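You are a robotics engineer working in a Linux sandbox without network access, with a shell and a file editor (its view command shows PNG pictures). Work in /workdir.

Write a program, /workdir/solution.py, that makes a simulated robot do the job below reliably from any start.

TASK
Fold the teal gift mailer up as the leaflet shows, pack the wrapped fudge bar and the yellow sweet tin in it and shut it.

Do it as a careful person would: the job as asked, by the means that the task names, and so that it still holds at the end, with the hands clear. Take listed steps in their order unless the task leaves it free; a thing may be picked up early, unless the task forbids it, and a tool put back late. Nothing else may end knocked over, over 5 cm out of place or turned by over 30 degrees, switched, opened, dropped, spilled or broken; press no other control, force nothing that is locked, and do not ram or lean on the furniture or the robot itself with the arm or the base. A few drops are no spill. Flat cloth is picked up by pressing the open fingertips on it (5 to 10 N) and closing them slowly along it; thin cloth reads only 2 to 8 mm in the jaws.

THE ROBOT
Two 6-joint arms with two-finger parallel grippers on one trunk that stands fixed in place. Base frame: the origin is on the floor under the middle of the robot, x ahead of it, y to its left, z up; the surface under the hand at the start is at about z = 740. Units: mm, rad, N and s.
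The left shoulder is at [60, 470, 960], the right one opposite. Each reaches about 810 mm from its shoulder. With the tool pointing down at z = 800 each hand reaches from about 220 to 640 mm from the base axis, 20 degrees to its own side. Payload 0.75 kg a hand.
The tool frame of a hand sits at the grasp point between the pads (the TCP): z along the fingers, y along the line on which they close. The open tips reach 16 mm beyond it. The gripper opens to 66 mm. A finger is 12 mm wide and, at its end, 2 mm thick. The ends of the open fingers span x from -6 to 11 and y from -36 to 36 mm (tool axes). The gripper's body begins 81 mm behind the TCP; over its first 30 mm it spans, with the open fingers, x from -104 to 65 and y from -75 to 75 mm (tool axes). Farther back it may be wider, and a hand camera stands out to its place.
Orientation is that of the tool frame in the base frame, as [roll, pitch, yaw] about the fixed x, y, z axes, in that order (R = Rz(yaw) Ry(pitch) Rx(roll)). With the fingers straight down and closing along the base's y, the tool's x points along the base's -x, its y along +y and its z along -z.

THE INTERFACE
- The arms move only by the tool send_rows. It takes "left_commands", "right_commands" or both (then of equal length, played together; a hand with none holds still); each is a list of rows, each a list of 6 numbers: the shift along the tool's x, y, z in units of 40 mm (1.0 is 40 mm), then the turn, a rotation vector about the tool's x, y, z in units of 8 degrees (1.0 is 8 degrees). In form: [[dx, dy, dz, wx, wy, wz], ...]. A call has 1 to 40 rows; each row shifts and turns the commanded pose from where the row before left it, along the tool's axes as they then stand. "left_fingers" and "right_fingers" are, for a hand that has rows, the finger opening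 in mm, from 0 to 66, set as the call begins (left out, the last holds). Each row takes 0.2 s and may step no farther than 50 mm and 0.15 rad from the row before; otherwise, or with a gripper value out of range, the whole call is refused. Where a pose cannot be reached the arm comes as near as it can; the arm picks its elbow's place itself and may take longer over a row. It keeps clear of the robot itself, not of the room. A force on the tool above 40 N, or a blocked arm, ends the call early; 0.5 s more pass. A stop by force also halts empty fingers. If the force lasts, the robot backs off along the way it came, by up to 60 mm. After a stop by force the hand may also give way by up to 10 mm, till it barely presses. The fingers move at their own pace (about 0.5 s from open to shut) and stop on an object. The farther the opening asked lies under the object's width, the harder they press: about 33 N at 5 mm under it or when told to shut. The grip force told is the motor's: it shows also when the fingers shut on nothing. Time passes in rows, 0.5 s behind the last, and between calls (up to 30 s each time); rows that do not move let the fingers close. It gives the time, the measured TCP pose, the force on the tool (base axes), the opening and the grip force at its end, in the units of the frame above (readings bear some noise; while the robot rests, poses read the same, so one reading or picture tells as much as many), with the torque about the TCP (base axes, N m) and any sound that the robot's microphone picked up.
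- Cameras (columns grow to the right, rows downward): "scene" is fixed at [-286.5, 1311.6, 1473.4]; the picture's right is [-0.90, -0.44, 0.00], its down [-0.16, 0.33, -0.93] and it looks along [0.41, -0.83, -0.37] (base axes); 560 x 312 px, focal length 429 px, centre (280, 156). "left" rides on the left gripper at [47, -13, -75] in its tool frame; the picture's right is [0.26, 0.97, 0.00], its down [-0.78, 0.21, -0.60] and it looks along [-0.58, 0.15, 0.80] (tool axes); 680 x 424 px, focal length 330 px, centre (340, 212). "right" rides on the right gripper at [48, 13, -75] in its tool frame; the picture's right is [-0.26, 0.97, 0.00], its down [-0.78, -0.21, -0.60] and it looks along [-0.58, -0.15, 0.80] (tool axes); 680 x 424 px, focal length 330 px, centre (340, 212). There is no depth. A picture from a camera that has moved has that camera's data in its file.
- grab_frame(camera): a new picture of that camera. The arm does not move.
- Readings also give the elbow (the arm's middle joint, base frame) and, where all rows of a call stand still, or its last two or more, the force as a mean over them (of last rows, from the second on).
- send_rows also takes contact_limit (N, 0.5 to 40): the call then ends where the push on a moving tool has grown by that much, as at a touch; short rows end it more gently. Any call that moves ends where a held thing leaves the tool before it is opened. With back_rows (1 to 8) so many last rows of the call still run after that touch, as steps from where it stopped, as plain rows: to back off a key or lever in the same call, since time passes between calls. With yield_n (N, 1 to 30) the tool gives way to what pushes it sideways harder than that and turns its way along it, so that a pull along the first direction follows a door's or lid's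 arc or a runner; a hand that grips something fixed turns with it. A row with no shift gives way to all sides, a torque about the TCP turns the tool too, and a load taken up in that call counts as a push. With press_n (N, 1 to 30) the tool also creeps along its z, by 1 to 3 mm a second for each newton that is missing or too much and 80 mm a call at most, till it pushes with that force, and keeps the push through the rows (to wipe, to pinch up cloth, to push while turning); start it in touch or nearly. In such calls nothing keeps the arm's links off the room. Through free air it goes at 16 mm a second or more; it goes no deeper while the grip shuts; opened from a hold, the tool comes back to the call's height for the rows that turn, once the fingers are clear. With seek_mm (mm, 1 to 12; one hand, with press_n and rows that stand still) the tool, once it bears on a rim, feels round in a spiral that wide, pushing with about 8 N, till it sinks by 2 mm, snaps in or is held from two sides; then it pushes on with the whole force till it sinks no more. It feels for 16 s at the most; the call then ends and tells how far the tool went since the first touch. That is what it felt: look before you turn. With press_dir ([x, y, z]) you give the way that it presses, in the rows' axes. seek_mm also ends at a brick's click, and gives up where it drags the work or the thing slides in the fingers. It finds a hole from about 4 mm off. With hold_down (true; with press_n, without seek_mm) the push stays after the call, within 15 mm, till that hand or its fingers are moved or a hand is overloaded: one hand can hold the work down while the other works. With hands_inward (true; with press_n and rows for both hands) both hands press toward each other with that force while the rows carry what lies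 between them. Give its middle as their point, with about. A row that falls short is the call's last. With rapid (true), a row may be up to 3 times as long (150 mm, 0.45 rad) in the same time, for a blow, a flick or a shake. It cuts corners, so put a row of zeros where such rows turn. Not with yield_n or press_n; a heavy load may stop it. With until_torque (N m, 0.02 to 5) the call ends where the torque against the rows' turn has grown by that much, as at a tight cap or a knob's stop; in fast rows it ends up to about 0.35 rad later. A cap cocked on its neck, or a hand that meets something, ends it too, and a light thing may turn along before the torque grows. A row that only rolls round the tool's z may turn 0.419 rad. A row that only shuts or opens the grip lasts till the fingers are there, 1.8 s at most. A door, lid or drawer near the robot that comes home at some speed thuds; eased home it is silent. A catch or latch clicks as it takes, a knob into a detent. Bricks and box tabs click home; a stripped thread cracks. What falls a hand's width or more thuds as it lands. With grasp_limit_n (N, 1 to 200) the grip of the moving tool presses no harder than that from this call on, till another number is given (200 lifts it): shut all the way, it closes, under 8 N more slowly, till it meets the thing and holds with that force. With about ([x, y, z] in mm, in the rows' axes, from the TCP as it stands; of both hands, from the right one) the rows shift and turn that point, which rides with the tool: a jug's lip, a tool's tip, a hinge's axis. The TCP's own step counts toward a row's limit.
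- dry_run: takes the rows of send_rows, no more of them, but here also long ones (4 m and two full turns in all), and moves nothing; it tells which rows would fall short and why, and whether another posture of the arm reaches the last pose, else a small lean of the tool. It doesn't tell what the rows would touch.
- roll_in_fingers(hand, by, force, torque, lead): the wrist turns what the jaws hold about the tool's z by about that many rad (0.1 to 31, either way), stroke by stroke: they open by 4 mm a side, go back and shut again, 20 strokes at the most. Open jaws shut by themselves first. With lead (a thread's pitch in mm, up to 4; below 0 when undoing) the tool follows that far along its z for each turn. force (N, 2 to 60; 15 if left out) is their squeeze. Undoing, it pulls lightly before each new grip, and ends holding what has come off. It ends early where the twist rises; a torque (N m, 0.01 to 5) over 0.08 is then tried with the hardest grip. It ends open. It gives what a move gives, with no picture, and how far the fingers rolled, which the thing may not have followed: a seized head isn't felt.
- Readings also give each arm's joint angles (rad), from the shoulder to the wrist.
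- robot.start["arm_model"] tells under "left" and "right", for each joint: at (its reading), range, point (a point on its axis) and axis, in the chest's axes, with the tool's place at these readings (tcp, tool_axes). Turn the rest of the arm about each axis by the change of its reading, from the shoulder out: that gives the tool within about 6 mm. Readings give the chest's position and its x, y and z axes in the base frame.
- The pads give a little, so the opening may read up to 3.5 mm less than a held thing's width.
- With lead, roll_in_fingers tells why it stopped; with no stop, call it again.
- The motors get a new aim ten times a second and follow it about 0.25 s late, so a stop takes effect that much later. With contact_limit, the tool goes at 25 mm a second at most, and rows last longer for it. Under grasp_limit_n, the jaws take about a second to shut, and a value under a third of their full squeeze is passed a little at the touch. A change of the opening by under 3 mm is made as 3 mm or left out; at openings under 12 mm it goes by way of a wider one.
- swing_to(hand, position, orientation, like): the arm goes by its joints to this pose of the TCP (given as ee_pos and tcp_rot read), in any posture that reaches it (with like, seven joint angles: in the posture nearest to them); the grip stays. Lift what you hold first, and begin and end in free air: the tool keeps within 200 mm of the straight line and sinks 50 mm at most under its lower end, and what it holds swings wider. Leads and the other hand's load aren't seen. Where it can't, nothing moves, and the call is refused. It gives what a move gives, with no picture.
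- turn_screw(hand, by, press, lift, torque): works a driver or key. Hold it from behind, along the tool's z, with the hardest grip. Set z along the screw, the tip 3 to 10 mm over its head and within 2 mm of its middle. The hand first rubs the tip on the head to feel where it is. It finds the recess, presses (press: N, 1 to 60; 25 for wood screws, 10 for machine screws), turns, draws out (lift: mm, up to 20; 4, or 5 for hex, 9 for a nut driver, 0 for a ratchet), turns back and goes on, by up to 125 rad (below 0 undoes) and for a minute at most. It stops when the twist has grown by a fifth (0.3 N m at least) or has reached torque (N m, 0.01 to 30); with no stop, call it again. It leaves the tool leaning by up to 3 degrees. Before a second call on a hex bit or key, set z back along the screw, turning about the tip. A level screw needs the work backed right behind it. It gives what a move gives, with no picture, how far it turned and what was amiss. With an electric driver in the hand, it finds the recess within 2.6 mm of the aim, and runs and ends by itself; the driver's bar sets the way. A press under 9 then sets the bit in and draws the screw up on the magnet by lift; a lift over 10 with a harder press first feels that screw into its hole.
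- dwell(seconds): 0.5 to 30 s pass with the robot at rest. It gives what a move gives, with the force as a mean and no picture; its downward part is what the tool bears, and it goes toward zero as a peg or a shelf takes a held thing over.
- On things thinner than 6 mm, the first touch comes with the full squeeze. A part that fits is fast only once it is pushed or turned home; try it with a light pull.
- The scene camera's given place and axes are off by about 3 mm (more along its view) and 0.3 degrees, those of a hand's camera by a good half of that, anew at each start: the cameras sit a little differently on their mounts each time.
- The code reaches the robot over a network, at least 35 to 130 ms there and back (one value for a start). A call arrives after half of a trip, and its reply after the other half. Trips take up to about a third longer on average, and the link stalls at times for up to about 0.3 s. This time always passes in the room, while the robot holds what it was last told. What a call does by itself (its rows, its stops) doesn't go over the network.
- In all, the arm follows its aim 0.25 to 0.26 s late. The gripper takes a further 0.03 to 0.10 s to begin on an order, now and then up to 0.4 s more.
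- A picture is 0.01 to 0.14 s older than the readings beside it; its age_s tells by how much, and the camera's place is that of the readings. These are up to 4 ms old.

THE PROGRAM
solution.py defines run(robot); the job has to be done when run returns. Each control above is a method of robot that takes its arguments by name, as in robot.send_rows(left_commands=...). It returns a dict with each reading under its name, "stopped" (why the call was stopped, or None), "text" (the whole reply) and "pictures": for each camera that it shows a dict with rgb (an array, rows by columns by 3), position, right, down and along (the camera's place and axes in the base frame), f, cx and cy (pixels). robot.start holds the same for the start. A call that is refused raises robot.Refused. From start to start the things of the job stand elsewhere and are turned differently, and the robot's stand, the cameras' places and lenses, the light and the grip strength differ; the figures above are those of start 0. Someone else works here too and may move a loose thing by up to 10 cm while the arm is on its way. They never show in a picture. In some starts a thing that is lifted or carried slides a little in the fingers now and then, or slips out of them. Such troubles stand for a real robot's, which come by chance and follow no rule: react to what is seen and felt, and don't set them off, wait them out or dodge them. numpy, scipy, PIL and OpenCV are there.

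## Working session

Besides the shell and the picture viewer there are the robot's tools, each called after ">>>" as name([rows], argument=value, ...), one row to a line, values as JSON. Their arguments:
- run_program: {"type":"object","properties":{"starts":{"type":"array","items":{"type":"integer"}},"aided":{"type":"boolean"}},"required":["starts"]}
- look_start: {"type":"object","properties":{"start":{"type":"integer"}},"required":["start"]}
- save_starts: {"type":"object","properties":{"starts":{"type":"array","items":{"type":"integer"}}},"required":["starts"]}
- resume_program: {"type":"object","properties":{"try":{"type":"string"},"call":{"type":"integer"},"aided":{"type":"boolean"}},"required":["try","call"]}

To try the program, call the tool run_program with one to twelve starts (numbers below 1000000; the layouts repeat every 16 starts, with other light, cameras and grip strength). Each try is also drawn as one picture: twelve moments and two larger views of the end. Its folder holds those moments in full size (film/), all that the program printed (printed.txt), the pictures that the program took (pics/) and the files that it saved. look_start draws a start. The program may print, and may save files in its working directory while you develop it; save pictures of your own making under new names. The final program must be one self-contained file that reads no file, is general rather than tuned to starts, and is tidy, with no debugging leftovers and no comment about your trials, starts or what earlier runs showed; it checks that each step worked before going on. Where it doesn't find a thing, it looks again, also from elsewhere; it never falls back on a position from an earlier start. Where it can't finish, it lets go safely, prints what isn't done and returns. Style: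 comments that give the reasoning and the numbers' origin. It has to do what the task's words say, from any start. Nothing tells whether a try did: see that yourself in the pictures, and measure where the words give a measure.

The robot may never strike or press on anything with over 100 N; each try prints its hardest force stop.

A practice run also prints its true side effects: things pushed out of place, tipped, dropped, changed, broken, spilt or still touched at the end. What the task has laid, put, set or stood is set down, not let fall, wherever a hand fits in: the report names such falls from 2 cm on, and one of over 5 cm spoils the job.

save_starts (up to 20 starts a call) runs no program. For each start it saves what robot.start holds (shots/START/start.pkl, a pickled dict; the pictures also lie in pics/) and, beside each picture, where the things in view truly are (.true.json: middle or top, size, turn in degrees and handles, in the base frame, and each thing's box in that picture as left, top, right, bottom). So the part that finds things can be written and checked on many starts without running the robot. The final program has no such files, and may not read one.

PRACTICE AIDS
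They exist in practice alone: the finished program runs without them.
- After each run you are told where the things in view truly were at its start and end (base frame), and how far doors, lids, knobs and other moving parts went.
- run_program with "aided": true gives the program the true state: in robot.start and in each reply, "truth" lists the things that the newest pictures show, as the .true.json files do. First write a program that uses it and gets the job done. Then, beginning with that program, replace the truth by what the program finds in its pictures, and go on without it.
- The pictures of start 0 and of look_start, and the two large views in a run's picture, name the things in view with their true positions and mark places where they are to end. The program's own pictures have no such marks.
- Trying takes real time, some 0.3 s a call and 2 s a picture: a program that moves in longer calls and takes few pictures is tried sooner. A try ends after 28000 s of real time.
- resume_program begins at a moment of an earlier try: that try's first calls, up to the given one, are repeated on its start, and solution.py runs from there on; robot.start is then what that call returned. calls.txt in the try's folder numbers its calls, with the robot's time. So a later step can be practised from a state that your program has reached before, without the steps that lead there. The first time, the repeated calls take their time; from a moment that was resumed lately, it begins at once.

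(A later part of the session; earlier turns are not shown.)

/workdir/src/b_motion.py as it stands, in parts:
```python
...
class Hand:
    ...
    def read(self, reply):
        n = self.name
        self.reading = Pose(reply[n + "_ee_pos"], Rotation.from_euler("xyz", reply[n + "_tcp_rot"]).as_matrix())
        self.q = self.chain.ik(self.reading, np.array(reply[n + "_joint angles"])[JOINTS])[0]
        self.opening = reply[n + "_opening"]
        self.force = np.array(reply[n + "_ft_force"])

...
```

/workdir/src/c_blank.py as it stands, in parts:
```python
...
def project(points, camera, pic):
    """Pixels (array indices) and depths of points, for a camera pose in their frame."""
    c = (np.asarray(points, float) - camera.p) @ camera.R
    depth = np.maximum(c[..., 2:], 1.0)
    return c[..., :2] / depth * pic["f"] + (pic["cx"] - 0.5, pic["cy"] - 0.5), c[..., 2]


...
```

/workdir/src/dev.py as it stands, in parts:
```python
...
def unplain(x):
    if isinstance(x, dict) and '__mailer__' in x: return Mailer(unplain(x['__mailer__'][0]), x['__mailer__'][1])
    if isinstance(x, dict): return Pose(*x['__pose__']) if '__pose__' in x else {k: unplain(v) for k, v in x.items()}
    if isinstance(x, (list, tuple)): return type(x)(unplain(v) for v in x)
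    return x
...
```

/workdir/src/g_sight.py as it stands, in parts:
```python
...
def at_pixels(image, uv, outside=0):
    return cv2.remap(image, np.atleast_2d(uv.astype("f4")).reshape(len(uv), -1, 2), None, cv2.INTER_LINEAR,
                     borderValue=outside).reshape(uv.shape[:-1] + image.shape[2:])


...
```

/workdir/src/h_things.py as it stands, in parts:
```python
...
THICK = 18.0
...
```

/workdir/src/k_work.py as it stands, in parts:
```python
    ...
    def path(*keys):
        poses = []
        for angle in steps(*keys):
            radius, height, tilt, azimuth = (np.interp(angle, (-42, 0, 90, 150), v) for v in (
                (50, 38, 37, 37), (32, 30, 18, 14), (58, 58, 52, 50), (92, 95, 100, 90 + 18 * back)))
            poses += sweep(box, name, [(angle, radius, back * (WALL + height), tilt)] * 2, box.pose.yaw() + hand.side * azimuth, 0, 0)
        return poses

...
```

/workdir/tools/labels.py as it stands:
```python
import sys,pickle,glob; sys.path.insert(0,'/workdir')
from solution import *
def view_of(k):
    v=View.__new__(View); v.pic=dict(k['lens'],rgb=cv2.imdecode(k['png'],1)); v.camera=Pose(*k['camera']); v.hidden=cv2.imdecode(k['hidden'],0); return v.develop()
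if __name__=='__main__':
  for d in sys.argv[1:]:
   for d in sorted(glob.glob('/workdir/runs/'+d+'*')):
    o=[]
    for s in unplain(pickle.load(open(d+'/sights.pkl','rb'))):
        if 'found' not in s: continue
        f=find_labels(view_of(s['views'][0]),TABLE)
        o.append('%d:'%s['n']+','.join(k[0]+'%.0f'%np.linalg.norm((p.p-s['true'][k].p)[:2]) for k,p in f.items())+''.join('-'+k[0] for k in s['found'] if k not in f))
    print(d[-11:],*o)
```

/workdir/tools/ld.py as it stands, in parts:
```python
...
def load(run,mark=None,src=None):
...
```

View /workdir/runs/060_start5/film.png

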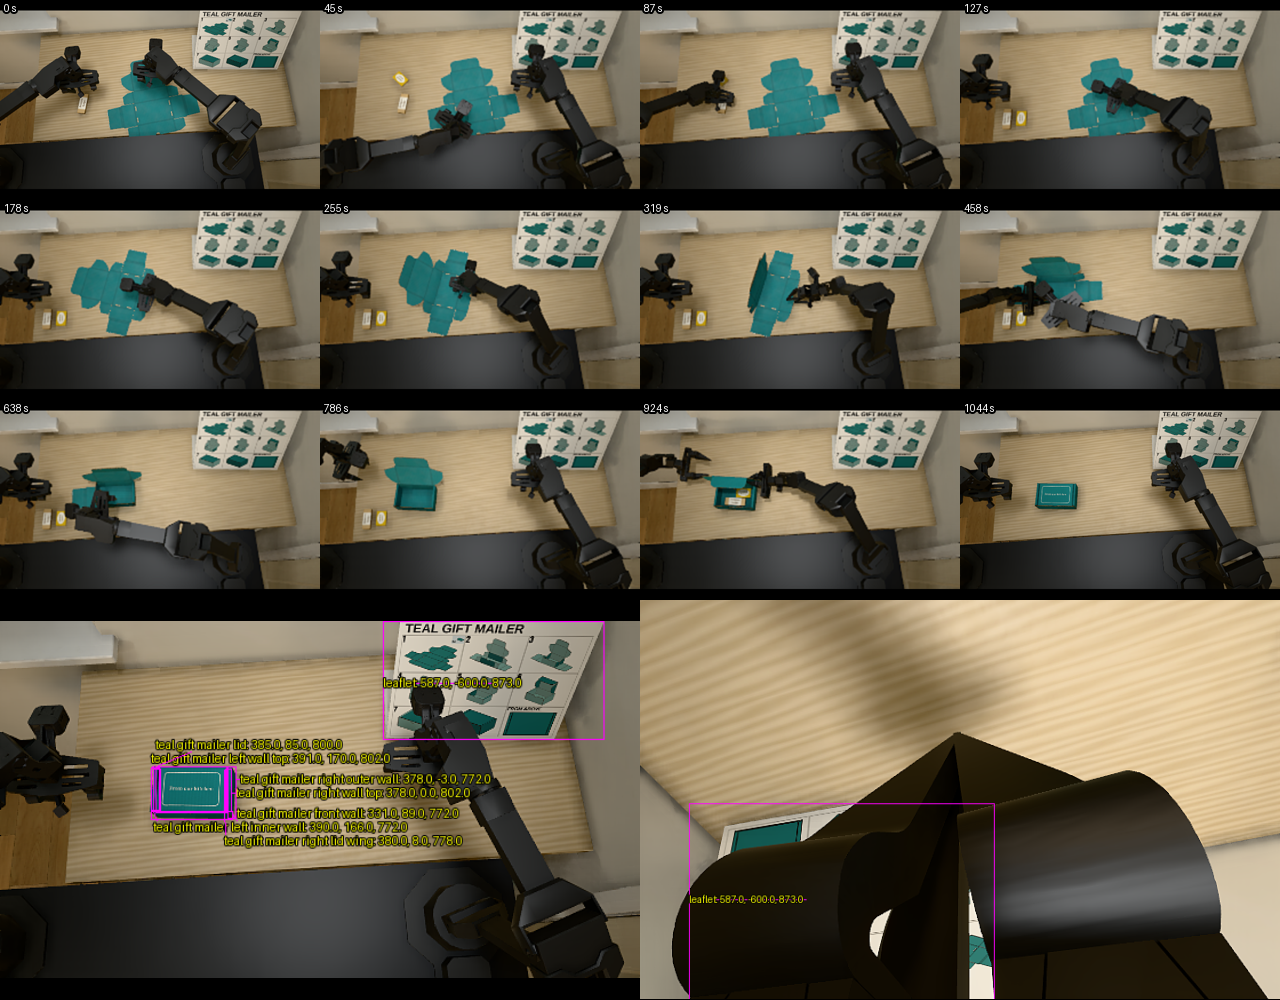

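```bash
cd /workdir && for s in 0 3 ; do echo "-- $s"; grep -a "==\|STOP\|FAIL\|heard\|spot\|picked\|slid" runs/060_start$s/log.txt | cut -c1-130 | sed 's/the commanded.*//' ; done
```

```text
-- 0
36 spot fudge [347. 205.] 27 [-2.1 -0.3] 0
36 spot tin [441. 106.] 40 [-2.4 -0. ] 0
38 spot fudge [347. 205.] 29 [-2.3  0.3] 1
38 spot tin [441. 107.] 40 [-2.5  0.6] -1
40 spot fudge [347. 205.] 28 [-2.1 -0.3] 1
45 picked fudge 36.5 |  | 428,-168,-35
51 spot tin [441. 107.] 41 [-2.6  0.3] 0
53 spot fudge [338. 372.] -20 [-2.1 -2. ] 1
53 spot tin [441. 106.] 40 [-2.8 -0.3] 0
55 spot fudge [337. 374.] -22 [-3.6  0.2] 0
60 picked fudge 36.2 |  | 428,-168,-35
66 spot tin [442. 107.] 41 [-1.6  1. ] 0
68 spot tin [442. 107.] 40 [-1.2  0.6] 0
73 picked tin 45.4 |  | 428,-168,-35
84 slid r[29  1  4] e[12  1  6] |  | 418,-54,-36
95 slid l[ -4 147   4] e[ 9 -9  8] r[   1 -150    5] e[1 2 5] |  | 443,-43,10
107 slid l[ 89 114   4] e[  4 -10   8] r[ -89 -114    5] e[ 1 -4  5] |  | 429,-39,65
118 slid l[ 88 113   6] e[  4 -10   9] r[ -89 -113    5] e[ 1 -3  5] |  | 420,-47,75
== bending the tuck flap
== bending the tuck flap
== raising the back wall
== bending the front wall
== creasing the back wall
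== creasing the back wall
FAILED the left hand cannot reach [ 424. -156.  794.] [('until', 1734), ('<lambda>', 1825), ('crease_back', 1390), ('move', 331), 
-- 3
36 spot fudge [365. 127.] -34 [-3.2 -0.6] 0
38 spot tin [544.  75.] 23 [-4.3  1.7] 1
38 spot fudge [366. 130.] -34 [-2.5  1.8] 0
40 spot fudge [365. 128.] -34 [-2.7 -0.2] -1
40 spot tin [544.  72.] 23 [-4.5 -0.5] 0
42 spot fudge [365. 128.] -35 [-3.   0.3] -1
42 spot tin [542.  74.] 22 [-6.7  0.6] 0
45 picked fudge 35.8 |  | 379,-180,9
51 spot tin [546.  75.] 22 [-2.   2.1] 0
53 spot tin [544.  73.] 22 [-4.1  0.1] 0
58 picked tin 45.3 |  | 379,-180,9
69 slid r[31  3  5] e[ 8 -4  7] |  | 400,-81,7
79 slid l[ 88 114   3] e[  2 -10   7] r[ -88 -111    6] e[ 1 -2  6] |  | 414,-44,62
89 slid l[ 86 114   4] e[  1 -10   8] r[ -89 -113    6] e[ 0 -5  6] |  | 408,-44,74
== bending the tuck flap
== bending the tuck flap
== raising the back wall
== bending the front wall
== creasing the back wall
== raising the front wall
== folding the left front ear
== folding the left back ear
== folding the left back ear
== folding the right front ear
== folding the right back ear
== standing the back wall
== raising the right wall
== locking the right wall
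    297 heard: click, click
== raising the left wall
== locking the left wall
   STOP 341 stopped in row 8 (left hand): the held thing left the tool; 
    349 heard: click, click
== opening the lid
380 spot tin [301. 263.] -1 [-2.7 -0.5] -1
382 spot tin [294. 323.] -11 [-9.4 58.7] -12
386 spot tin [301. 263.] -1 [-3.2 -0.5] -1
388 spot tin [301. 263.] 0 [-2.9 -0.6] -1
390 spot tin [299. 264.] 0 [-4.7  0.5] -1
390 spot fudge [295. 323.] -10 [-6.9 -2.1] -11
392 picked tin 45.3 | LID -26 | 366,88,-6
402 spot tin [400.  60.] 83 [-1.1 -0.6] 0
404 spot tin [397.  60.] 83 [-4.2 -0.8] -1
406 spot tin [398.  60.] 84 [-3.  -0.9] 0
408 spot none
410 spot tin [397.  61.] 84 [-4.1 -0.2] 0
412 spot none
414 spot tin [400.  59.] 84 [-0.8 -1.9] 0
414 spot fudge [302. 322.] 0 [ 0.1 -2.5] -1
416 spot fudge [295. 325.] 0 [-6.1  0.1] -1
420 picked fudge 35.8 |  | 369,88,-5
431 spot fudge [357.  99.] 85 [-1.5 -1.1] 2
431 spot tin [399.  60.] 83 [-1.9 -0.7] -1
== taking the lid
== folding the tuck flap
== folding the wings
== shutting the lid
```

```bash
cd /workdir && sed -n '/^mark 10 /,$p' runs/060_start3/log.txt | grep -av "^mark [a-z]" | cut -c1-170
```

```text
mark 10 241
== folding the right front ear
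246 10 r[ -51 -122   31] e[-1  1  1] | rFE 6 | 412,99,2 tilt 2
247 60 r[ -26 -105   23] e[-3  1 -1] | FW 86 rFE 50 | 412,100,3 tilt 2
248 100 r[-16 -82  19] e[ 1 -1 -1] | rFE 93 | 412,100,3 tilt 2
249 158 r[-35 -52  17] e[3 0 1] | rFE 162 | 409,98,1 tilt 2
250 ear l[-58  41  35] e[1 1 3] r[ -26 -144   52] e[-1  4  1] | rFE 82 | 409,97,1 tilt 2
252 seen 1 0.000 x 418(-1) y 92(-2) yaw 1(+0) rFE 80(-2)?
254 seen 2 0.000 x 419(+0) y 92(-2) yaw 1(+0) rFE 80(-2)?
== folding the right back ear
258 10 r[  64 -127   31] e[ 6 -5  1] | BW 78 rBE 12 | 409,97,1 tilt 3
259 60 r[  35 -109   30] e[ 5 -4 -1] | BW 84 rBE 53 | 410,98,2 tilt 3
260 100 r[ 26 -85  26] e[ 3 -4 -2] | rBE 94 | 410,98,2 tilt 3
261 158 r[ 42 -54  18] e[ 0 -2 -1] | FW 85 BW 74 rBE 158 | 411,99,3 tilt 3
262 ear l[-59  40  37] e[3 1 4] r[  28 -148   57] e[ 0  0 -1] | rBE 81 | 411,98,2 tilt 3
264 seen 1 0.000 x 422(+1) y 92(-2) yaw 1(-0) rBE 84(+3)
mark 11 264
== standing the back wall
266 stood r[ 13 -69 126] e[ 6 -3  0] | BW 93 LID 3 | 408,96,1 tilt 3
267 off r[  67 -144  148] e[2 2 0] | BW 85 LID 1 | 409,96,1 tilt 3
269 seen 1 0.000 x 417(-2) y 90(-2) yaw 0(-0) BW 82(-3) LID 2(+0)
mark 12 269
== raising the right wall
272 lifted l[-58  40  42] e[ 2 -3  5] r[   0 -215   34] e[0 0 0] | lO 3 | 410,95,1 tilt 5
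273 under l[-58  41  42] e[ 2 -3  5] r[   2 -176   36] e[ 2 -2 -1] |  | 410,95,1 tilt 6
274 5 r[   2 -175   36] e[ 2 -2 -2] | FW 88 BW 83 lO 1 rO 5 rT 2 rI 2 | 408,98,2
275 30 r[   1 -165   78] e[ 1 -3 -3] | FW 89 rO 21 rT 7 rI 6 | 408,98,2 tilt 1
276 60 r[   3 -130  118] e[ 3 -4 -3] | FW 88 rO 51 rFE 85 | 408,98,2
277 90 r[  4 -77 134] e[ 4 -4 -2] | BW 82 rO 82 rFE 88 rBE 88 | 408,98,2
278 up r[  7 -35 124] e[ 7 -7 -2] | rO 90 rT 39 rI 12 rFE 90 rBE 90 | 408,98,2
279 side r[   2 -187  141] e[ 2 -1 -1] | rT 16 rI 1 rFE 84 | 408,98,2
281 seen 1 0.000 x 416(-0) y 92(-2) yaw 1(-0) rO 45(+1) rT 10? rI 8?
283 seen 2 0.000 x 416(-0) y 93(-1) yaw 1(-0) rO 44(-0) rT 13? rI 6?
285 carried l[-59  38  32] e[ 1 -1  0] | rO 42 rBE 81 | 383,4,1
287 seen 1 0.000 x 390(+0) y -1(-1) yaw -0(-0)
== locking the right wall
291 (42, 46, 15, 50) r[  2 -66  43] e[4 0 4] | rO 90 rT 70 rI 44 rFE 90 rBE 90 | 382,3,0
292 (50, 30, 0, 40) r[  1 -69  33] e[3 1 3] | rT 77 rI 60 | 383,4,0
293 (61, 32, 0, 29) r[  2 -76  35] e[4 0 3] | rO 88 rI 74 | 383,5,1
294 (71, 36, 0, 19) r[  0 -80  37] e[2 0 1] | FW 89 BW 83 rT 82 rI 83 | 383,5,1 tilt 2
296 pinched 8.3 r[ -2 -85  39] e[0 0 1] | rO 90 rT 69 rI 111 | 382,4,0 tilt 2
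    297 heard: click, click
297 tilted r[ -1 -87  36] e[ 9 10 15] | rT 80 rI 100 | 382,4,0 tilt 1
299 open r[ -1 -85  84] e[ 1  0 -1] | BW 88 | 382,4,0 tilt 1
302 pressed r[  0 -83  66] e[14 12 26] | FW 88 LID 0 rT 81 rI 98 | 381,4,0
303 off r[  0 -83 105] e[ 0  0 -1] |  | 381,4,0
305 seen 1 0.000 x 389(+0) y 1(-0) yaw -1(-0) FW 88(+0) BW 89(+1) rO 87(-2) rT 92(+10)? rI 95(-2)? rFE 85(-5)
307 seen 2 0.000 x 389(+1) y -1(-2) yaw -1(+0) FW 88(+0) BW 89(+1) rO 90(+0) rT 83(+1)? rI 95(-2)? rFE 83(-6)
mark 13 307
313 seen 1 0.000 x 390(+1) y -2(-1) yaw -1(-0) rFE 83(-6) rBE 84(-5)
319 gripped 2.5 r[-56 -40  30] e[-1 -2 -2] | FW 89 rI 97 | 383,-10,-4 tilt 1
320 carried r[-58 -38  31] e[-4  0 -1] |  | 389,-25,-2 tilt 1
322 seen 1 0.000 x 396(-0) y -31(-2) yaw -2(+0) rFE 83(-6) rBE 84(-5)
mark 14 322
== raising the left wall
325 lifted l[  0 215  34] e[0 0 0] r[-52 -34  35] e[-3 -2 -3] |  | 389,-27,-1 tilt 5
326 under l[  0 173  38] e[0 0 1] r[-52 -35  35] e[-3 -2 -3] |  | 389,-27,-1 tilt 5
327 5 l[  2 172  39] e[ 2 -1  2] | lO 8 lT 4 lI 3 rT 82 | 391,-27,-2
328 30 l[  2 163  79] e[ 2  0 -2] | lO 24 lT 9 lI 7 | 391,-28,-2
329 60 l[  2 127 119] e[ 2  1 -2] | lO 53 lFE 86 lBE 85 | 391,-28,-2
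330 90 l[  3  75 137] e[3 2 1] | lO 83 lT 7 | 391,-28,-2
331 up l[  6  33 126] e[6 5 0] | lO 90 lT 36 lI 12 | 391,-28,-2
332 side l[  3 187 143] e[3 1 1] | lT 15 lI 1 lFE 84 | 391,-28,-2
334 seen 1 0.000 x 398(-0) y -30(+1) yaw -3(+0) lO 44(+1) lT 8? lI 8? lFE 77(-7) rFE 83(-6) rBE 84(-5)
336 seen 2 0.000 x 398(+0) y -31(+0) yaw -2(+0) lO 43(-0) lT 11? lI 6? lFE 77(-7) rFE 83(-6) rBE 84(-5)
== locking the left wall
340 (42, 46, 15, 50) l[ 0 66 43] e[2 0 3] | lT 98 lI 10 lFE 90 lBE 90 | 391,-28,-2
   STOP 341 stopped in row 8 (left hand): the held thing left the tool; the commanded pose is now the measured one
342 (50, 30, 0, 40) l[ 1 68 34] e[ 3 -2  4] | lT 100 lI 31 rT 84 rI 95 | 391,-28,-2
343 (61, 32, 0, 29) l[ 0 76 31] e[ 2  0 -1] | lI 50 | 390,-28,-1
344 (71, 36, 0, 19) l[-1 80 34] e[ 1  0 -2] | lO 89 lT 95 lI 67 | 390,-28,-1
346 pinched 16.7 l[-3 82 35] e[-1 -3 -3] | lT 90 lI 74 | 389,-27,0 tilt 1
347 lifted 12.1 l[-4 84 37] e[-1  2 -3] | lO 90 lT 54 lI 120 rT 86 rI 94 | 389,-27,-1 tilt 1
348 level 8.5 l[-2 85 36] e[2 3 1] | lT 76 lI 104 | 390,-27,-1
    349 heard: click, click
349 tilted l[-1 86 35] e[11 -9 20] | lT 81 lI 99 | 390,-27,-1
351 open l[-2 86 84] e[ 0  1 -1] |  | 389,-27,-1
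357 pressed l[-2 83 63] e[ 13 -12  27] | lT 85 lI 95 | 389,-27,-1
358 off l[ -1  83 104] e[1 0 1] | lT 86 lI 93 | 389,-27,-1
360 seen 1 0.000 x 398(+2) y -32(-1) yaw -2(-0) FW 86(-3) BW 89(+0) lO 89(-0) lT 88(+2)? lI 95(+2)? lFE 77(-12) rFE 83(-6) rBE 84(-5)
362 seen 2 0.000 x 398(+2) y -31(-0) yaw -2(-0) FW 86(-3) BW 90(+1) lO 89(-0) lT 90(+4)? lI 96(+2)? lFE 78(-12) rFE 83(-6) rBE 84(-5)
mark 15 362
364 carried r[-42 -36  30] e[ 9 -7 -2] | BW 89 | 371,92,-6
366 seen 1 0.000 x 378(-0) y 88(-2) yaw -7(+0) lFE 84(-6) rFE 83(-6) rBE 84(-5)
mark 16 366
== opening the lid
369 bent l[127  57  95] e[ 0 -5  0] r[-53 -29  30] e[10 -5 -2] | BW 86 LID -56 | 371,93,-7
370 off l[115 143 142] e[ 1 -1 -3] r[-53 -29  30] e[10 -5 -2] | BW 88 | 371,94,-7
372 seen 1 0.000 x 377(-2) y 93(+2) yaw -7(+0) LID -28 lFE 83(-7) rFE 83(-6) rBE 84(-5)
mark 17 372
378 seen 1 0.000 x 373(-2) y 88(+3) yaw -6(+0) lFE 83(-7) lBE 84(-6)
mark 18 378
380 spot tin [301. 263.] -1 [-2.7 -0.5] -1
382 spot tin [294. 323.] -11 [-9.4 58.7] -12
384 seen 1 0.000 x 375(-0) y 85(-1) yaw -7(-0) lFE 83(-7) rFE 83(-6) rBE 84(-5)
386 spot tin [301. 263.] -1 [-3.2 -0.5] -1
388 spot tin [301. 263.] 0 [-2.9 -0.6] -1
390 spot tin [299. 264.] 0 [-4.7  0.5] -1
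390 spot fudge [295. 323.] -10 [-6.9 -2.1] -11
392 picked tin 45.3 | LID -26 | 366,88,-6
395 over 45.3 l[ 24 -25  83] e[ 0 -1 -1] |  | 366,88,-6
396 in l[ 24 -24  17] e[0 0 0] |  | 366,88,-6
      bar [-101.  230.    9.] 7 0
      tin [ 25. -21.  21.] -90 21
398 out l[  6 -24 117] e[-1  0  0] |  | 369,88,-5
      bar [-101.  230.    9.] 7 0
      tin [ 29. -21.  12.] -90 0
400 seen 1 0.000 x 375(-2) y 86(+1) yaw -6(+0) lFE 83(-7) lBE 84(-5) rFE 83(-6)
402 spot tin [400.  60.] 83 [-1.1 -0.6] 0
mark 19 402
404 spot tin [397.  60.] 83 [-4.2 -0.8] -1
406 spot tin [398.  60.] 84 [-3.  -0.9] 0
408 spot none
410 spot tin [397.  61.] 84 [-4.1 -0.2] 0
412 spot none
414 spot tin [400.  59.] 84 [-0.8 -1.9] 0
414 spot fudge [302. 322.] 0 [ 0.1 -2.5] -1
416 spot fudge [295. 325.] 0 [-6.1  0.1] -1
420 picked fudge 35.8 |  | 369,88,-5
424 over 35.8 l[-20  21  82] e[1 0 0] |  | 369,88,-5
425 in l[-22  21  16] e[-1 -1  0] |  | 369,88,-5
      bar [-18.  13.  18.] -91 9
      tin [ 29. -22.  12.] -91 0
427 out l[-33  22 116] e[1 0 1] |  | 368,88,-5
      bar [-18.  13.  12.] -91 0
      tin [ 29. -22.  12.] -90 0
429 seen 1 0.000 x 375(-1) y 88(+3) yaw -5(+0) lFE 83(-6) lBE 84(-5)
431 spot fudge [357.  99.] 85 [-1.5 -1.1] 2
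431 spot tin [399.  60.] 83 [-1.9 -0.7] -1
mark 20 431
434 seen 1 0.000 x 378(+2) y 84(-1) yaw -7(-1) rFE 82(-7) rBE 84(-5)
== taking the lid
437 lid held 1.9 r[ 77 -50 113] e[-1  2 -1] |  | 366,89,-6
438 upright r[ 49 -51 118] e[ 2  1 -1] | BW 90 LID 3 | 367,89,-6
440 seen 1 0.000 x 375(+0) y 86(-1) yaw -7(+0) LID 2(-1) rFE 82(-7) rBE 84(-5)
mark 21 440
== folding the tuck flap
443 pinched 2.0 l[ 37  51 198] e[ 0 -1 -2] | LID 2 TF 12 | 369,90,-7 tilt 1
444 50 l[ 17  50 187] e[-1 -2  0] | LID 3 TF 46 | 371,89,-7 tilt 1
445 90 l[  9  50 164] e[-2 -2  0] | TF 87 | 371,88,-7 tilt 1
446 120 l[ 15  50 146] e[-2 -2  0] | TF 117 | 371,88,-7
447 145 l[ 26  50 135] e[-2 -2  0] | TF 141 lW -12 | 371,88,-8 tilt 1
449 off l[ -7 144 168] e[ 2 -1 -1] | TF 73 lW -1 | 371,88,-7 tilt 1
451 seen 1 0.000 x 375(-3) y 88(+2) yaw -8(-1) TF 73(+0) rFE 82(-7) rBE 84(-5)
mark 22 451
== folding the wings
457 30 l[ 64 114 123] e[4 4 2] | LID 2 lW 16 | 368,89,-5 tilt 2
458 60 l[ 50 103 121] e[5 7 1] | lW 41 | 367,88,-4 tilt 2
459 95 l[ 44  78 120] e[3 5 1] | lW 88 | 368,88,-5 tilt 2
460 125 l[ 48  59 120] e[1 5 1] | lW 128 | 368,88,-5 tilt 2
461 pinched 4.7 l[ 48  53 120] e[0 2 0] | lW 172 | 375,87,-7 tilt 2
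463 dropped r[  49 -142  119] e[ 1  2 -1] |  | 374,85,-6 tilt 2
465 seen 1 0.000 x 382(+2) y 81(-1) yaw -7(+0) lFE 83(-7) lBE 84(-6) lW 172(-0)?
467 seen 2 0.000 x 382(+2) y 81(-1) yaw -7(+0) lFE 83(-7) lBE 84(-6) lW 171(-1)?
470 30 r[  70 -116  119] e[ 9 -5 -1] | rW 20 | 372,84,-7 tilt 2
471 60 r[  61 -104  119] e[14 -8 -1] | rW 32 | 370,86,-9 tilt 2
472 95 r[ 52 -80 117] e[10 -7 -2] | rW 88 | 371,88,-8 tilt 2
473 125 r[ 53 -59 117] e[ 4 -4 -3] | rW 131 | 372,88,-8 tilt 2
474 pinched 5.3 r[ 50 -53 116] e[ 1 -2 -4] | rW 172 | 376,85,-5 tilt 2
476 dropped l[ 49 145 120] e[0 1 0] r[  51 -144  119] e[ 1  1 -1] | lW 104 rW 91 | 376,86,-5
479 seen 1 0.000 x 386(+1) y 83(-1) yaw -7(-0) LID -5(+1) lT 90(+4) lFE 83(-7) lW 107(+3) rFE 82(-7) rW 92(+1)
mark 23 479
== shutting the lid
485 (0, 88, -38) l[ 23  16 171] e[2 1 1] |  | 376,86,-5
486 (17, 82, -35) l[  0  17 161] e[3 2 2] | BW 91 LID 16 | 376,86,-5
487 (35, 66, -18) l[-17  16 131] e[4 1 6] | LID 30 | 376,86,-5
488 astride l[-11  15 117] e[0 0 4] | LID 34 TF 114 | 375,87,-5
489 55 l[-24  13  96] e[ 0 -2  5] | LID 51 TF 115 | 375,87,-5
490 63 l[-28  13  86] e[-1 -2  6] | LID 59 | 375,87,-5
491 72 l[-30  13  76] e[-3 -2  4] | LID 70 TF 112 | 375,87,-5
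492 77 l[-31  12  70] e[-4 -3  4] | LID 77 TF 109 | 375,87,-5
493 (79, 62, -3) l[-32  14  78] e[ 3 -1  4] | LID 75 TF 101 | 375,87,-5
494 (84, 66, -8) l[-35  15  74] e[4 0 4] | LID 80 TF 98 | 375,87,-5
495 (90, 66, -10) l[-36  15  68] e[3 0 4] | LID 87 TF 93 | 375,87,-5
496 pressed l[-37  16  64] e[ 6 -3 11] | LID 91 TF 88 | 375,87,-5
497 off l[-36  19  94] e[1 3 0] |  | 375,87,-5
499 home l[-42   2  59] e[ 7 -5 15] |  | 375,87,-5
501 shut l[-40   4 130] e[1 2 2] |  | 375,87,-5
504 seen 1 0.000 x 380(-4) y 85(+2) yaw -6(-0) LID 90(-2) TF 90(+1)? lT 90(+4) lFE 82(-7) lBE 83(-7)
506 seen 2 0.000 x 380(-4) y 85(+1) yaw -6(-0) LID 89(-2) TF 91(+3)? lT 92(+6) lFE 83(-7) lBE 83(-6)
508 end |  | 375,87,-5
```

```bash
cd /workdir && for s in 13 15 5 ; do echo "-- $s"; grep -a "==\|STOP\|FAIL\|heard\|spot\|picked" runs/060_start$s/log.txt | cut -c1-70 | sed 's/the commanded.*//; s/ |.*//; s/== //; s/ the / /' | tr '\n' ';' ; echo; done; for s in 0 3; do grep -a -A6 "== bending the tuck" runs/060_start$s/log.txt | cut -c1-120; done
cat > /tmp/t2.py <<'E'
import sys; sys.path.insert(0,'/workdir/tools')
from labels import *
S={s['n']:s for s in unplain(pickle.load(open('/workdir/runs/060_start3/sights.pkl','rb'))) if 'found' in s}
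im=[view_of(S[n]['views'][0]).pic['rgb'] for n in (382,390,404,408,412,416)]
im=np.vstack([np.hstack(im[i:i+2]) for i in (0,2,4)])
cv2.imwrite('/tmp/a.png',im[...,::-1])
E
python3 /tmp/t2.py
```

```text
-- 13
35 spot tin [501. 111.] 20 [-0.5  0.4] 1;35 spot fudge [306. 154.] 5 [-1.2  0.3] 1;37 spot fudge [306. 154.] 3 [-1.   0.4] -1;39 spot tin [500. 111.] 21 [-1.1  0.6] 2;39 spot fudge [307. 154.] 3 [-0.3  0.3] 0;43 picked fudge 35.9;49 spot tin [501. 111.] 21 [-0.5  0.5] 1;51 spot tin [501. 111.] 20 [-0.5  0.8] 0;56 picked tin 45.3;bending tuck flap;raising back wall;bending front wall;creasing back wall;raising front wall;folding left front ear;folding left back ear;folding right front ear;folding right back ear;standing back wall;raising right wall;locking right wall;   STOP 274 stopped in row 1 (right hand): held thing left the too;   STOP 277 stopped in row 2 (right hand): held thing left the too;    280 heard: click, click;raising left wall;locking left wall;    330 heard: click, click;opening lid;393 spot tin [293. 257.] -1 [-0.7  0.3] 0;395 spot tin [294. 257.] 0 [0.4 0.5] 0;398 picked tin 45.3;410 spot tin [397.  66.] 83 [-0.2  0. ] -1;412 spot tin [396.  66.] 84 [-0.9  0.3] -1;414 spot tin [397.  66.] 84 [-0.8  0.4] 0;416 spot none;418 spot tin [396.  66.] 84 [-1.   0.4] 0;420 spot none;422 spot fudge [297. 324.] 0 [ 0.1 -0.5] 0;422 spot tin [397.  66.] 84 [-0.2  0.5] 0;424 spot fudge [297. 325.] -1 [0.2 0.1] -1;427 picked fudge 36.1;437 spot tin [396.  66.] 83 [-0.4 -0.1] 0;437 spot fudge [355. 106.] 81 [ 0.  -0.7] -2;taking lid;folding tuck flap;folding wings;shutting lid;
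-- 15
35 spot fudge [274. 212.] -3 [0. 0.] 0;37 spot tin [561.  74.] -16 [0.7 0.4] 0;39 spot tin [269. 214.] 15 [-291.7  140.5] 32;39 spot fudge [273. 212.] -1 [-0.3  0.3] 2;41 spot fudge [275. 212.] -3 [ 1.9 -0.2] 0;46 picked fudge 35.6;52 spot none;54 spot fudge [293. 321.] 0 [-1.1 -0.6] 0;56 spot tin [561.  74.] -17 [0.3 0.7] 0;58 spot tin [564.  73.] -17 [ 3.2 -0.6] 0;63 picked tin 45.3;bending tuck flap;raising back wall;bending front wall;creasing back wall;raising front wall;folding left front ear;folding left back ear;folding right front ear;folding right back ear;standing back wall;raising right wall;locking right wall;    303 heard: click, click;raising left wall;locking left wall;   STOP 348 stopped in row 7 (left hand): held thing left the tool;    354 heard: click, click;opening lid;385 spot tin [291. 259.] 0 [-0.5  0.7] 0;387 spot tin [293. 259.] 0 [1.6 0.7] 1;389 picked tin 45.3;398 spot tin [399.  60.] 87 [0.4 0.6] 1;400 spot tin [398.  61.] 86 [-0.3  1.6] 0;402 spot tin [398.  61.] 86 [0.  1.3] 0;402 spot fudge [293. 321.] -1 [-0.9 -0.5] 0;404 spot fudge [295. 322.] -1 [ 1.5 -0. ] 0;408 picked fudge 35.6;418 spot tin [399.  60.] 86 [-0.4  0.7] 0;418 spot fudge [359.  99.] 83 [-0. -0.] -2;taking lid;folding tuck flap;folding wings;shutting lid;   STOP 479 stopped in row 6 (left hand): held thing left the tool;
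-- 5
35 spot tin [486. 174.] 44 [ 3.3 -0.2] 0;35 spot fudge [359. 158.] -11 [ 2.1 -0.8] -2;37 spot tin [486. 174.] 43 [ 3.5 -0.4] 0;37 spot fudge [359. 158.] -10 [ 2.1 -0.8] 0;39 spot fudge [360. 157.] -10 [ 3.7 -1.4] 0;39 spot tin [488. 174.] 45 [ 5.1 -0.9] 1;44 picked fudge 35.6;50 spot tin [486. 172.] 43 [ 3.2 -2.4] 0;52 spot tin [486. 173.] 43 [ 3.8 -1.7] 0;57 picked tin 45.3;bending tuck flap;raising back wall;bending front wall;creasing back wall;raising front wall;folding left front ear;folding left back ear;folding right front ear;folding right back ear;standing back wall;raising right wall;locking right wall;   STOP 281 stopped in row 1 (right hand): held thing left the too;    286 heard: click, click;raising left wall;locking left wall;   STOP 334 stopped in row 3 (left hand): held thing left the tool;    340 heard: click, click;opening lid;371 spot tin [293. 256.] -2 [ 2.9 -0.5] 0;373 spot tin [295. 256.] -1 [ 4.9 -0.7] 1;377 picked tin 45.3;387 spot tin [404.  59.] 85 [ 2.4 -2.3] 0;389 spot tin [405.  60.] 84 [ 3.7 -1.2] -1;391 spot tin [405.  60.] 85 [ 3.3 -1.4] -1;393 spot none;395 spot tin [405.  59.] 84 [ 3.9 -1.5] -1;397 spot none;399 spot tin [404.  60.] 85 [ 2.5 -1. ] -1;399 spot fudge [292. 324.] 0 [2.  0.1] 2;401 spot fudge [295. 323.] -1 [ 5.1 -1.4] 1;406 picked fudge 36.0;417 spot tin [403.  60.] 84 [ 2.3 -1.5] -2;417 spot fudge [362.  99.] 84 [ 2.7 -1.4] 0;taking lid;folding tuck flap;folding wings;shutting lid;   STOP 486 stopped in row 3 (left hand): held thing left the tool;
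== bending the tuck flap
129 down l[240  -1   2] e[ -6 -18  27] |  | 420,-47,75
131 curled 49.1 47.0 l[241  -1  15] e[  5 -17  25] |  | 420,-47,75
134 free l[233  -8  73] e[-1 -4  0] |  | 417,-56,74
136 seen 1 0.000 x 411(-2) y -57(+0) yaw 74(+0) TF 1(+0)
== bending the tuck flap
141 down l[241   2   0] e[ -5 -15  25] |  | 416,-58,75
143 curled 60.3 56.3 l[235   2  17] e[  0 -14  28] | TF 38 | 416,-58,74
146 free l[237  -6  74] e[ 1 -3  2] | TF 15 | 417,-67,74
148 seen 1 0.000 x 410(-3) y -68(+0) yaw 74(+0) TF 14(-1)
mark bending the tuck flap 148
mark 3 148
== bending the tuck flap
100 down l[241   1   1] e[ -5 -17  26] |  | 408,-44,75
102 curled 49.5 47.1 l[241   0  14] e[  5 -16  24] |  | 408,-44,75
105 free l[236  -4  71] e[ 0 -2  0] |  | 406,-56,75
107 seen 1 0.000 x 409(-4) y -59(+0) yaw 74(-0) TF 0(+0)
== bending the tuck flap
110 down l[240   2  -1] e[ -6 -16  24] |  | 405,-59,75
112 curled 59.9 52.8 l[237   0  15] e[  1 -16  26] | TF 34 | 405,-59,75
115 free l[234  -4  71] e[ 0 -2  0] | TF 13 | 405,-64,74
117 seen 1 0.000 x 408(-4) y -67(+1) yaw 74(-0) TF 13(-0)
mark bending the tuck flap 117
mark 3 117
```

View /tmp/a.png

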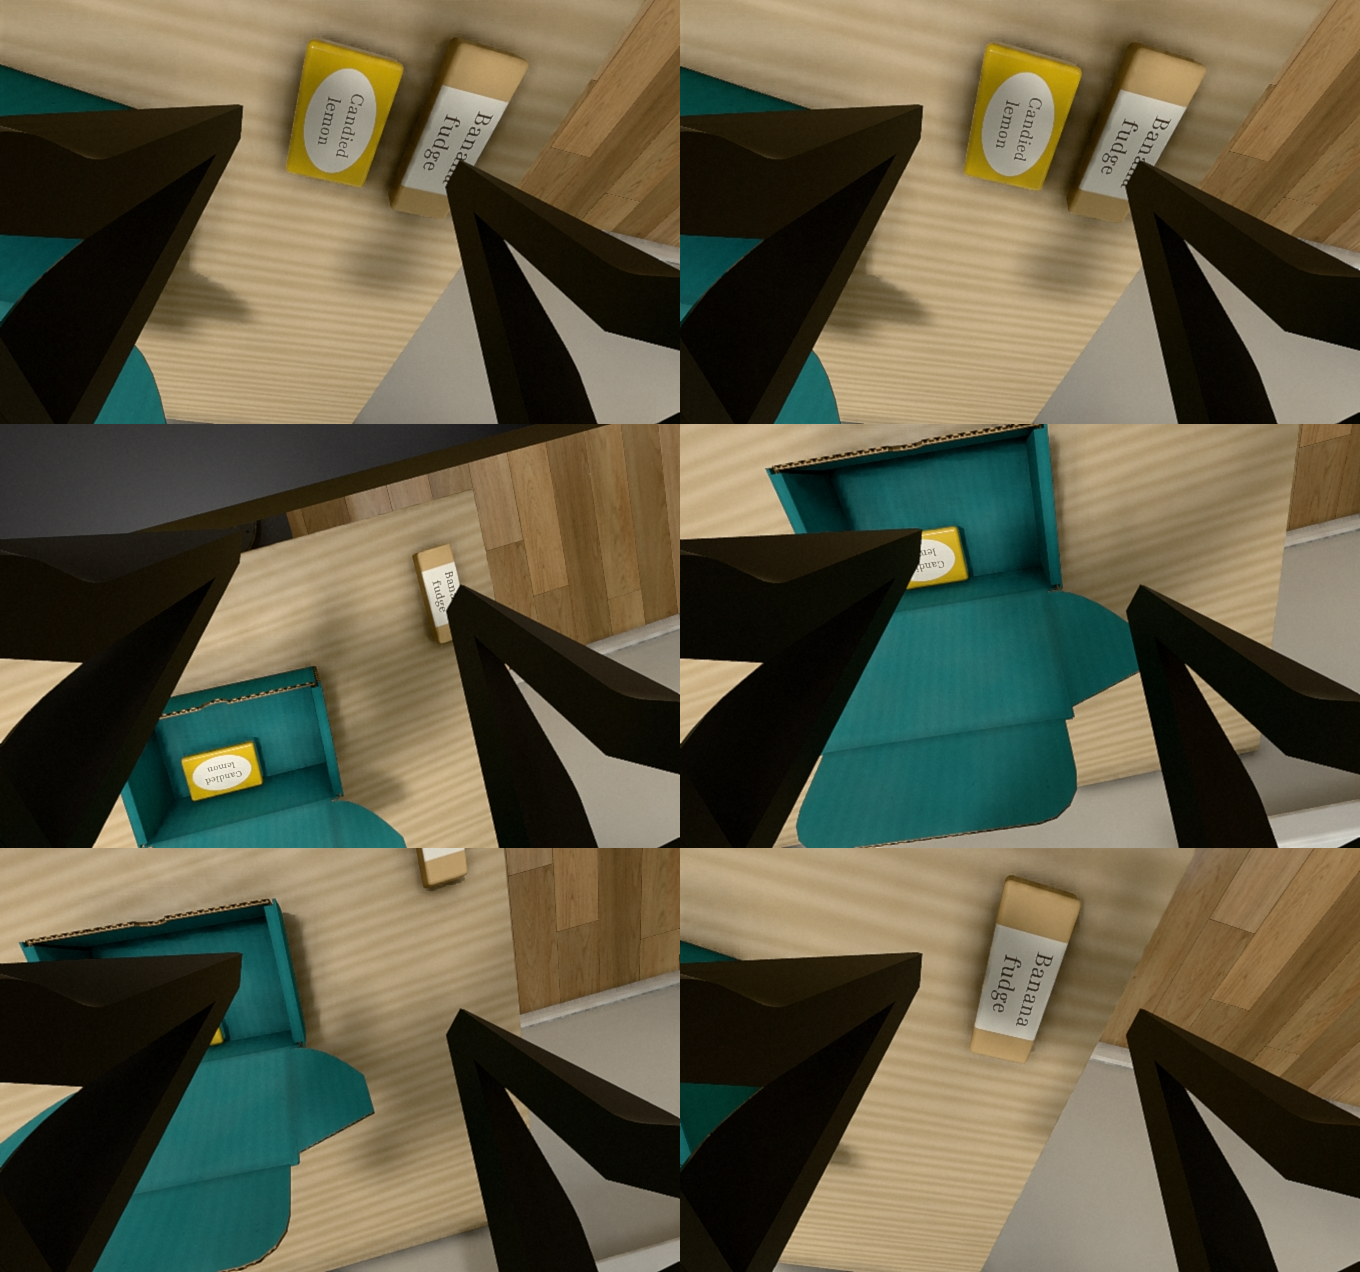

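```bash
cd /workdir && python3 - <<E
import pickle,numpy as np
log,_=pickle.load(open('/workdir/runs/060_start0/log.pkl','rb'))
for l in log:
    if 44<=l[0]<=53 or 59<=l[0]<=65: print(l[0],l[1],l[2]['t'],np.round(l[2]['left_ee_pos']),l[2]['left_opening'],l[2]['left_grip_force'],l[2]['stopped'],[(t['centre'],t['yaw'],t.get('tilt')) for t in l[2].get('truth') or [] if 'fudge' in t['name']])
E
sed -n '/330 heard/,/^mark 18/p' runs/060_start13/log.txt | cut -c1-170; grep -a -A8 "== folding the left back ear" runs/060_start3/log.txt | cut -c1-150
```

```text
44 send_rows 93.4 [353. 206. 762.] 65.9 0.0 None [([343.0, 296.0, 749.0], 42.0, 0)]
45 send_rows 95.5 [354. 206. 762.] 36.5 0.0 None [([343.0, 296.0, 749.0], 42.0, 0)]
46 send_rows 97.8 [304. 326. 771.] 0.0 25.7 None [([337.0, 347.0, 749.0], 0.0, 0)]
47 send_rows 99.0 [304. 322. 763.] 0.0 25.9 None [([337.0, 348.0, 749.0], 0.0, 0)]
48 send_rows 100.5 [303. 325. 760.] 65.9 0.1 None [([341.0, 375.0, 749.0], -21.0, 0)]
49 send_rows 101.7 [302. 325. 810.] 65.9 0.0 None [([341.0, 375.0, 749.0], -21.0, 0)]
50 send_rows 104.9 [305. 185. 983.] 65.9 0.0 None [([341.0, 375.0, 749.0], -21.0, 0)]
    330 heard: click, click
330 level 8.5 l[ 0 84 41] e[1 3 1] | lO 90 lT 80 lI 101 rI 90 | 397,-36,-3
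331 tilted l[ 0 86 39] e[10 -8 21] | lT 94 lI 86 | 397,-36,-3
334 pinched 8.5 l[ 0 85 38] e[2 0 0] | FW 89 lT 93 lI 88 | 397,-35,-2
335 tilted l[ 0 87 36] e[  9 -11  18] | lT 94 lI 86 | 396,-35,-2
338 pinched 8.5 l[ 0 86 38] e[2 1 0] | lT 93 lI 88 | 396,-35,-2
339 tilted l[ 0 87 37] e[  9 -10  18] | lT 94 lI 86 | 396,-35,-2
342 pinched 8.5 l[ 0 86 38] e[2 1 0] | lT 93 lI 88 | 396,-34,-2
343 tilted l[ 0 88 36] e[  9 -10  18] | lT 94 lI 86 | 396,-35,-2
346 pinched 8.5 l[ 0 85 38] e[2 0 0] | lT 92 lI 88 | 396,-35,-2
347 tilted l[ 1 87 36] e[  9 -10  18] | lT 94 lI 86 | 396,-35,-2
350 pinched 8.5 l[ 0 85 39] e[2 0 1] | lT 93 lI 88 | 396,-35,-2
351 tilted l[ 0 88 37] e[  9 -10  18] | lT 94 lI 86 | 396,-35,-2
354 pinched 8.5 l[-1 86 38] e[1 1 0] | lT 92 lI 89 | 395,-34,-2
355 tilted l[-1 88 36] e[  9 -11  18] | lT 94 lI 86 rT 90 rI 89 | 395,-35,-2
358 pinched 8.5 l[-1 86 39] e[1 1 1] | lT 92 lI 88 | 395,-34,-2
359 tilted l[ 0 87 37] e[  9 -10  18] | lT 94 lI 86 | 395,-35,-2
362 pinched 8.5 l[ 0 86 38] e[2 1 0] | lT 93 lI 88 | 395,-35,-2
363 tilted l[ 0 88 36] e[  9 -11  18] | lT 94 lI 86 | 395,-35,-2
365 open l[-1 85 85] e[1 0 0] | lT 93 | 395,-35,-2
370 pressed l[-2 84 63] e[ 14 -12  28] |  | 395,-35,-2
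371 off l[ -1  85 102] e[ 1  2 -1] |  | 395,-35,-2
373 seen 1 0.014 x 400(+0) y -30(-1) yaw -1(+0) FW 89(+0) BW 90(+1) lO 88 lT 85(-8)? lI 95(+8)? lFE 77(-12) rFE 80(-10) rBE 84(-6)
375 seen 2 0.004 x 401(+1) y -30(-1) yaw -1(+0) FW 89(+0) BW 90(+1) lO 88 lT 94(+1)? lI 94(+7)? lFE 83(-6) rFE 80(-10) rBE 84(-6)
mark locking the left wall 375
mark 15 375
377 carried r[-49 -33  31] e[ 6 -4 -1] | BW 90 | 370,89,-7 tilt 1
379 seen 1 0.000 x 374(+0) y 93(-1) yaw -6(+0) lI 92(+6) lFE 84(-6) rFE 80(-10) rBE 84(-6)
mark 16 379
== opening the lid
382 bent l[126  60  97] e[ 1 -2  0] r[-54 -30  31] e[ 7 -2 -1] | BW 86 LID -56 | 371,90,-7
383 off l[113 146 143] e[ 2  2 -3] r[-55 -30  31] e[ 6 -2 -1] | BW 88 | 370,90,-7
385 seen 1 0.000 x 375(+0) y 96(+0) yaw -6(+0) LID -26 lI 92(+6) lFE 83(-6) rFE 80(-10) rBE 84(-6)
mark opening the lid 385
mark 17 385
391 seen 1 0.000 x 373(+1) y 93(+1) yaw -6(+0) lI 92(+6) lFE 83(-6) lBE 83(-7)
mark 18 391
== folding the left back ear
208 10 l[ 57 126  32] e[3 3 2] | BW 84 lBE 9 | 399,-15,1
209 60 l[ 33 113  29] e[7 7 1] | BW 94 lBE 37 | 399,-15,1
210 100 l[ 39 102  25] e[20 21  1] | FW 91 lBE 38 | 398,-14,2 tilt 3
211 158 l[70 82 22] e[30 30  4] | FW 88 BW 96 lO -3 lT 2 lBE 45 lW 8 | 410,-29,-8 tilt 1
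212 ear l[ 25 149  54] e[0 1 0] r[-54 -39  33] e[2 0 1] | BW 86 lBE 21 lW 1 | 399,-15,1 tilt 1
214 seen 1 0.007 x 405(-1) y -19(-0) yaw 0(+0) lBE 80(+59)?
216 seen 2 0.000 x 405(-1) y -20(-2) yaw 0(-0) lBE 21(-0)
== folding the left back ear
221 10 l[ 51 123  30] e[0 0 0] |  | 399,-15,1 tilt 1
222 60 l[ 27 110  25] e[3 4 0] | BW 87 lBE 55 | 399,-15,1
223 100 l[19 85 20] e[ 1  4 -1] | BW 85 lBE 96 | 399,-15,1
224 158 l[37 53 16] e[-1  2 -1] | FW 87 BW 75 lBE 159 | 400,-16,0
225 ear l[ 23 149  52] e[0 1 0] r[-53 -37  32] e[2 1 0] | lO -1 lBE 81 | 400,-16,0
227 seen 1 0.000 x 407(+1) y -19(+0) yaw 0(+0) lBE 83(+2)
mark folding the left back ear 227
mark 9 227Traceback (most recent call last):
  File "<stdin>", line 4, in <module>
KeyError: 't'
```

```bash
cd /workdir && python3 - <<E
import pickle,numpy as np,re,glob,sys
sys.path.insert(0,'/workdir/tools')
for s in (3,13,15,5):
    log,_=pickle.load(open('/workdir/runs/060_start%d/log.pkl'%s,'rb')); L={l[0]:l[2] for l in log}
    t=open('/workdir/runs/060_start%d/log.txt'%s).read()
    for m in re.finditer(r'(\d+) picked (\w+)',t):
        n=int(m.group(1)); print(s,m.group(2),[(L[k]['left_opening'],L[k]['left_grip_force']) for k in (n,n+1,n+2)])
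    for m in re.finditer(r'(\d+) gripped [\d.]+ (\w)',t):
        n=int(m.group(1)); h={'l':'left','r':'right'}[m.group(2)]; o=[L[k][h+'_opening'] for k in range(n,n+30) if h+'_opening' in L[k]]; print('  grip',min(o),max(o),L[n][h+'_grip_force'],end='')
    print()
from labels import *
for d in sorted(glob.glob('/workdir/runs/060*')+glob.glob('/workdir/runs/057*')):
    o={'tin':[],'fudge':[]}
    for s in unplain(pickle.load(open(d+'/sights.pkl','rb'))):
        if 'found' not in s: continue
        v=view_of(s['views'][0]); soft=v.soft+6; w=(soft[...,0]-soft[...,2])/soft.sum(-1)
        for k,p in s['found'].items():
            if np.linalg.norm((p.p-s['true'][k].p)[:2])>8: continue
            i,e=(np.median(at_pixels(w,project(p@[(x,y,THICK) for x in (-a,a) for y in (-b,b)],v.camera,v.pic)[0])) for a,b in ((18,11),(32,11)))
            o[k].append(e-i)
    print(d[-11:],{k:(round(min(v),2),round(max(v),2)) for k,v in o.items() if v})
E
```

```text
3 fudge [(35.8, 7.3), (35.8, 5.6), (35.8, 5.2)]
3 tin [(45.3, 15.5), (45.3, 15.2), (45.3, 14.7)]
3 tin [(45.3, 15.1), (45.3, 15.1), (45.3, 14.9)]
3 fudge [(35.8, 6.5), (35.8, 5.6), (35.8, 5.2)]
  grip 1.9 3.4 26.6  grip 1.9 2.0 25.9  grip 2.1 2.5 26.1
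13 fudge [(35.9, 3.2), (35.9, 2.6), (35.9, 3.0)]
13 tin [(45.3, 15.8), (45.3, 16.3), (45.3, 16.0)]
13 tin [(45.3, 12.9), (45.3, 12.3), (45.3, 12.9)]
13 fudge [(36.1, 0.8), (35.9, 4.3), (35.9, 3.2)]
  grip 1.8 29.9 33.5  grip 1.8 1.8 33.4  grip 2.1 2.3 32.9
15 fudge [(35.6, 7.1), (35.6, 3.9), (36.0, 4.5)]
15 tin [(45.3, 12.9), (45.3, 12.6), (45.3, 12.3)]
15 tin [(45.3, 12.7), (45.3, 13.0), (45.3, 12.9)]
15 fudge [(35.6, 7.3), (35.6, 3.8), (35.6, 3.4)]
  grip 1.9 29.8 32.7  grip 1.9 1.9 33.1  grip 1.9 2.8 32.6
5 fudge [(35.6, 2.9), (36.0, 2.8), (36.0, 3.1)]
5 tin [(45.3, 12.6), (45.3, 13.3), (45.3, 13.2)]
5 tin [(45.3, 13.5), (45.3, 12.8), (45.3, 12.7)]
5 fudge [(36.0, 0.2), (35.6, 4.0), (35.6, 3.6)]
  grip 1.9 29.8 33.6  grip 1.9 1.9 33.1  grip 1.9 3.1 33.2
/057_start0 {'tin': (np.float32(0.25), np.float32(0.35)), 'fudge': (np.float32(0.13), np.float32(0.15))}
057_start13 {'tin': (np.float32(0.24), np.float32(0.27)), 'fudge': (np.float32(0.13), np.float32(0.15))}
057_start15 {'tin': (np.float32(0.25), np.float32(0.35)), 'fudge': (np.float32(0.13), np.float32(0.13))}
/057_start3 {'tin': (np.float32(0.23), np.float32(0.3)), 'fudge': (np.float32(0.13), np.float32(0.15))}
/057_start8 {'tin': (np.float32(0.25), np.float32(0.36)), 'fudge': (np.float32(0.12), np.float32(0.14))}
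/060_start0 {'tin': (np.float32(0.24), np.float32(0.35)), 'fudge': (np.float32(0.13), np.float32(0.16))}
060_start13 {'tin': (np.float32(0.24), np.float32(0.36)), 'fudge': (np.float32(0.13), np.float32(0.17))}
060_start15 {'tin': (np.float32(0.24), np.float32(0.36)), 'fudge': (np.float32(0.13), np.float32(0.18))}
/060_start3 {'tin': (np.float32(0.23), np.float32(0.39)), 'fudge': (np.float32(0.13), np.float32(0.17))}
/060_start5 {'tin': (np.float32(0.34), np.float32(0.39)), 'fudge': (np.float32(0.14), np.float32(0.17))}
/060_start8 {'tin': (np.float32(0.28), np.float32(0.38)), 'fudge': (np.float32(0.14), np.float32(0.15))}
```

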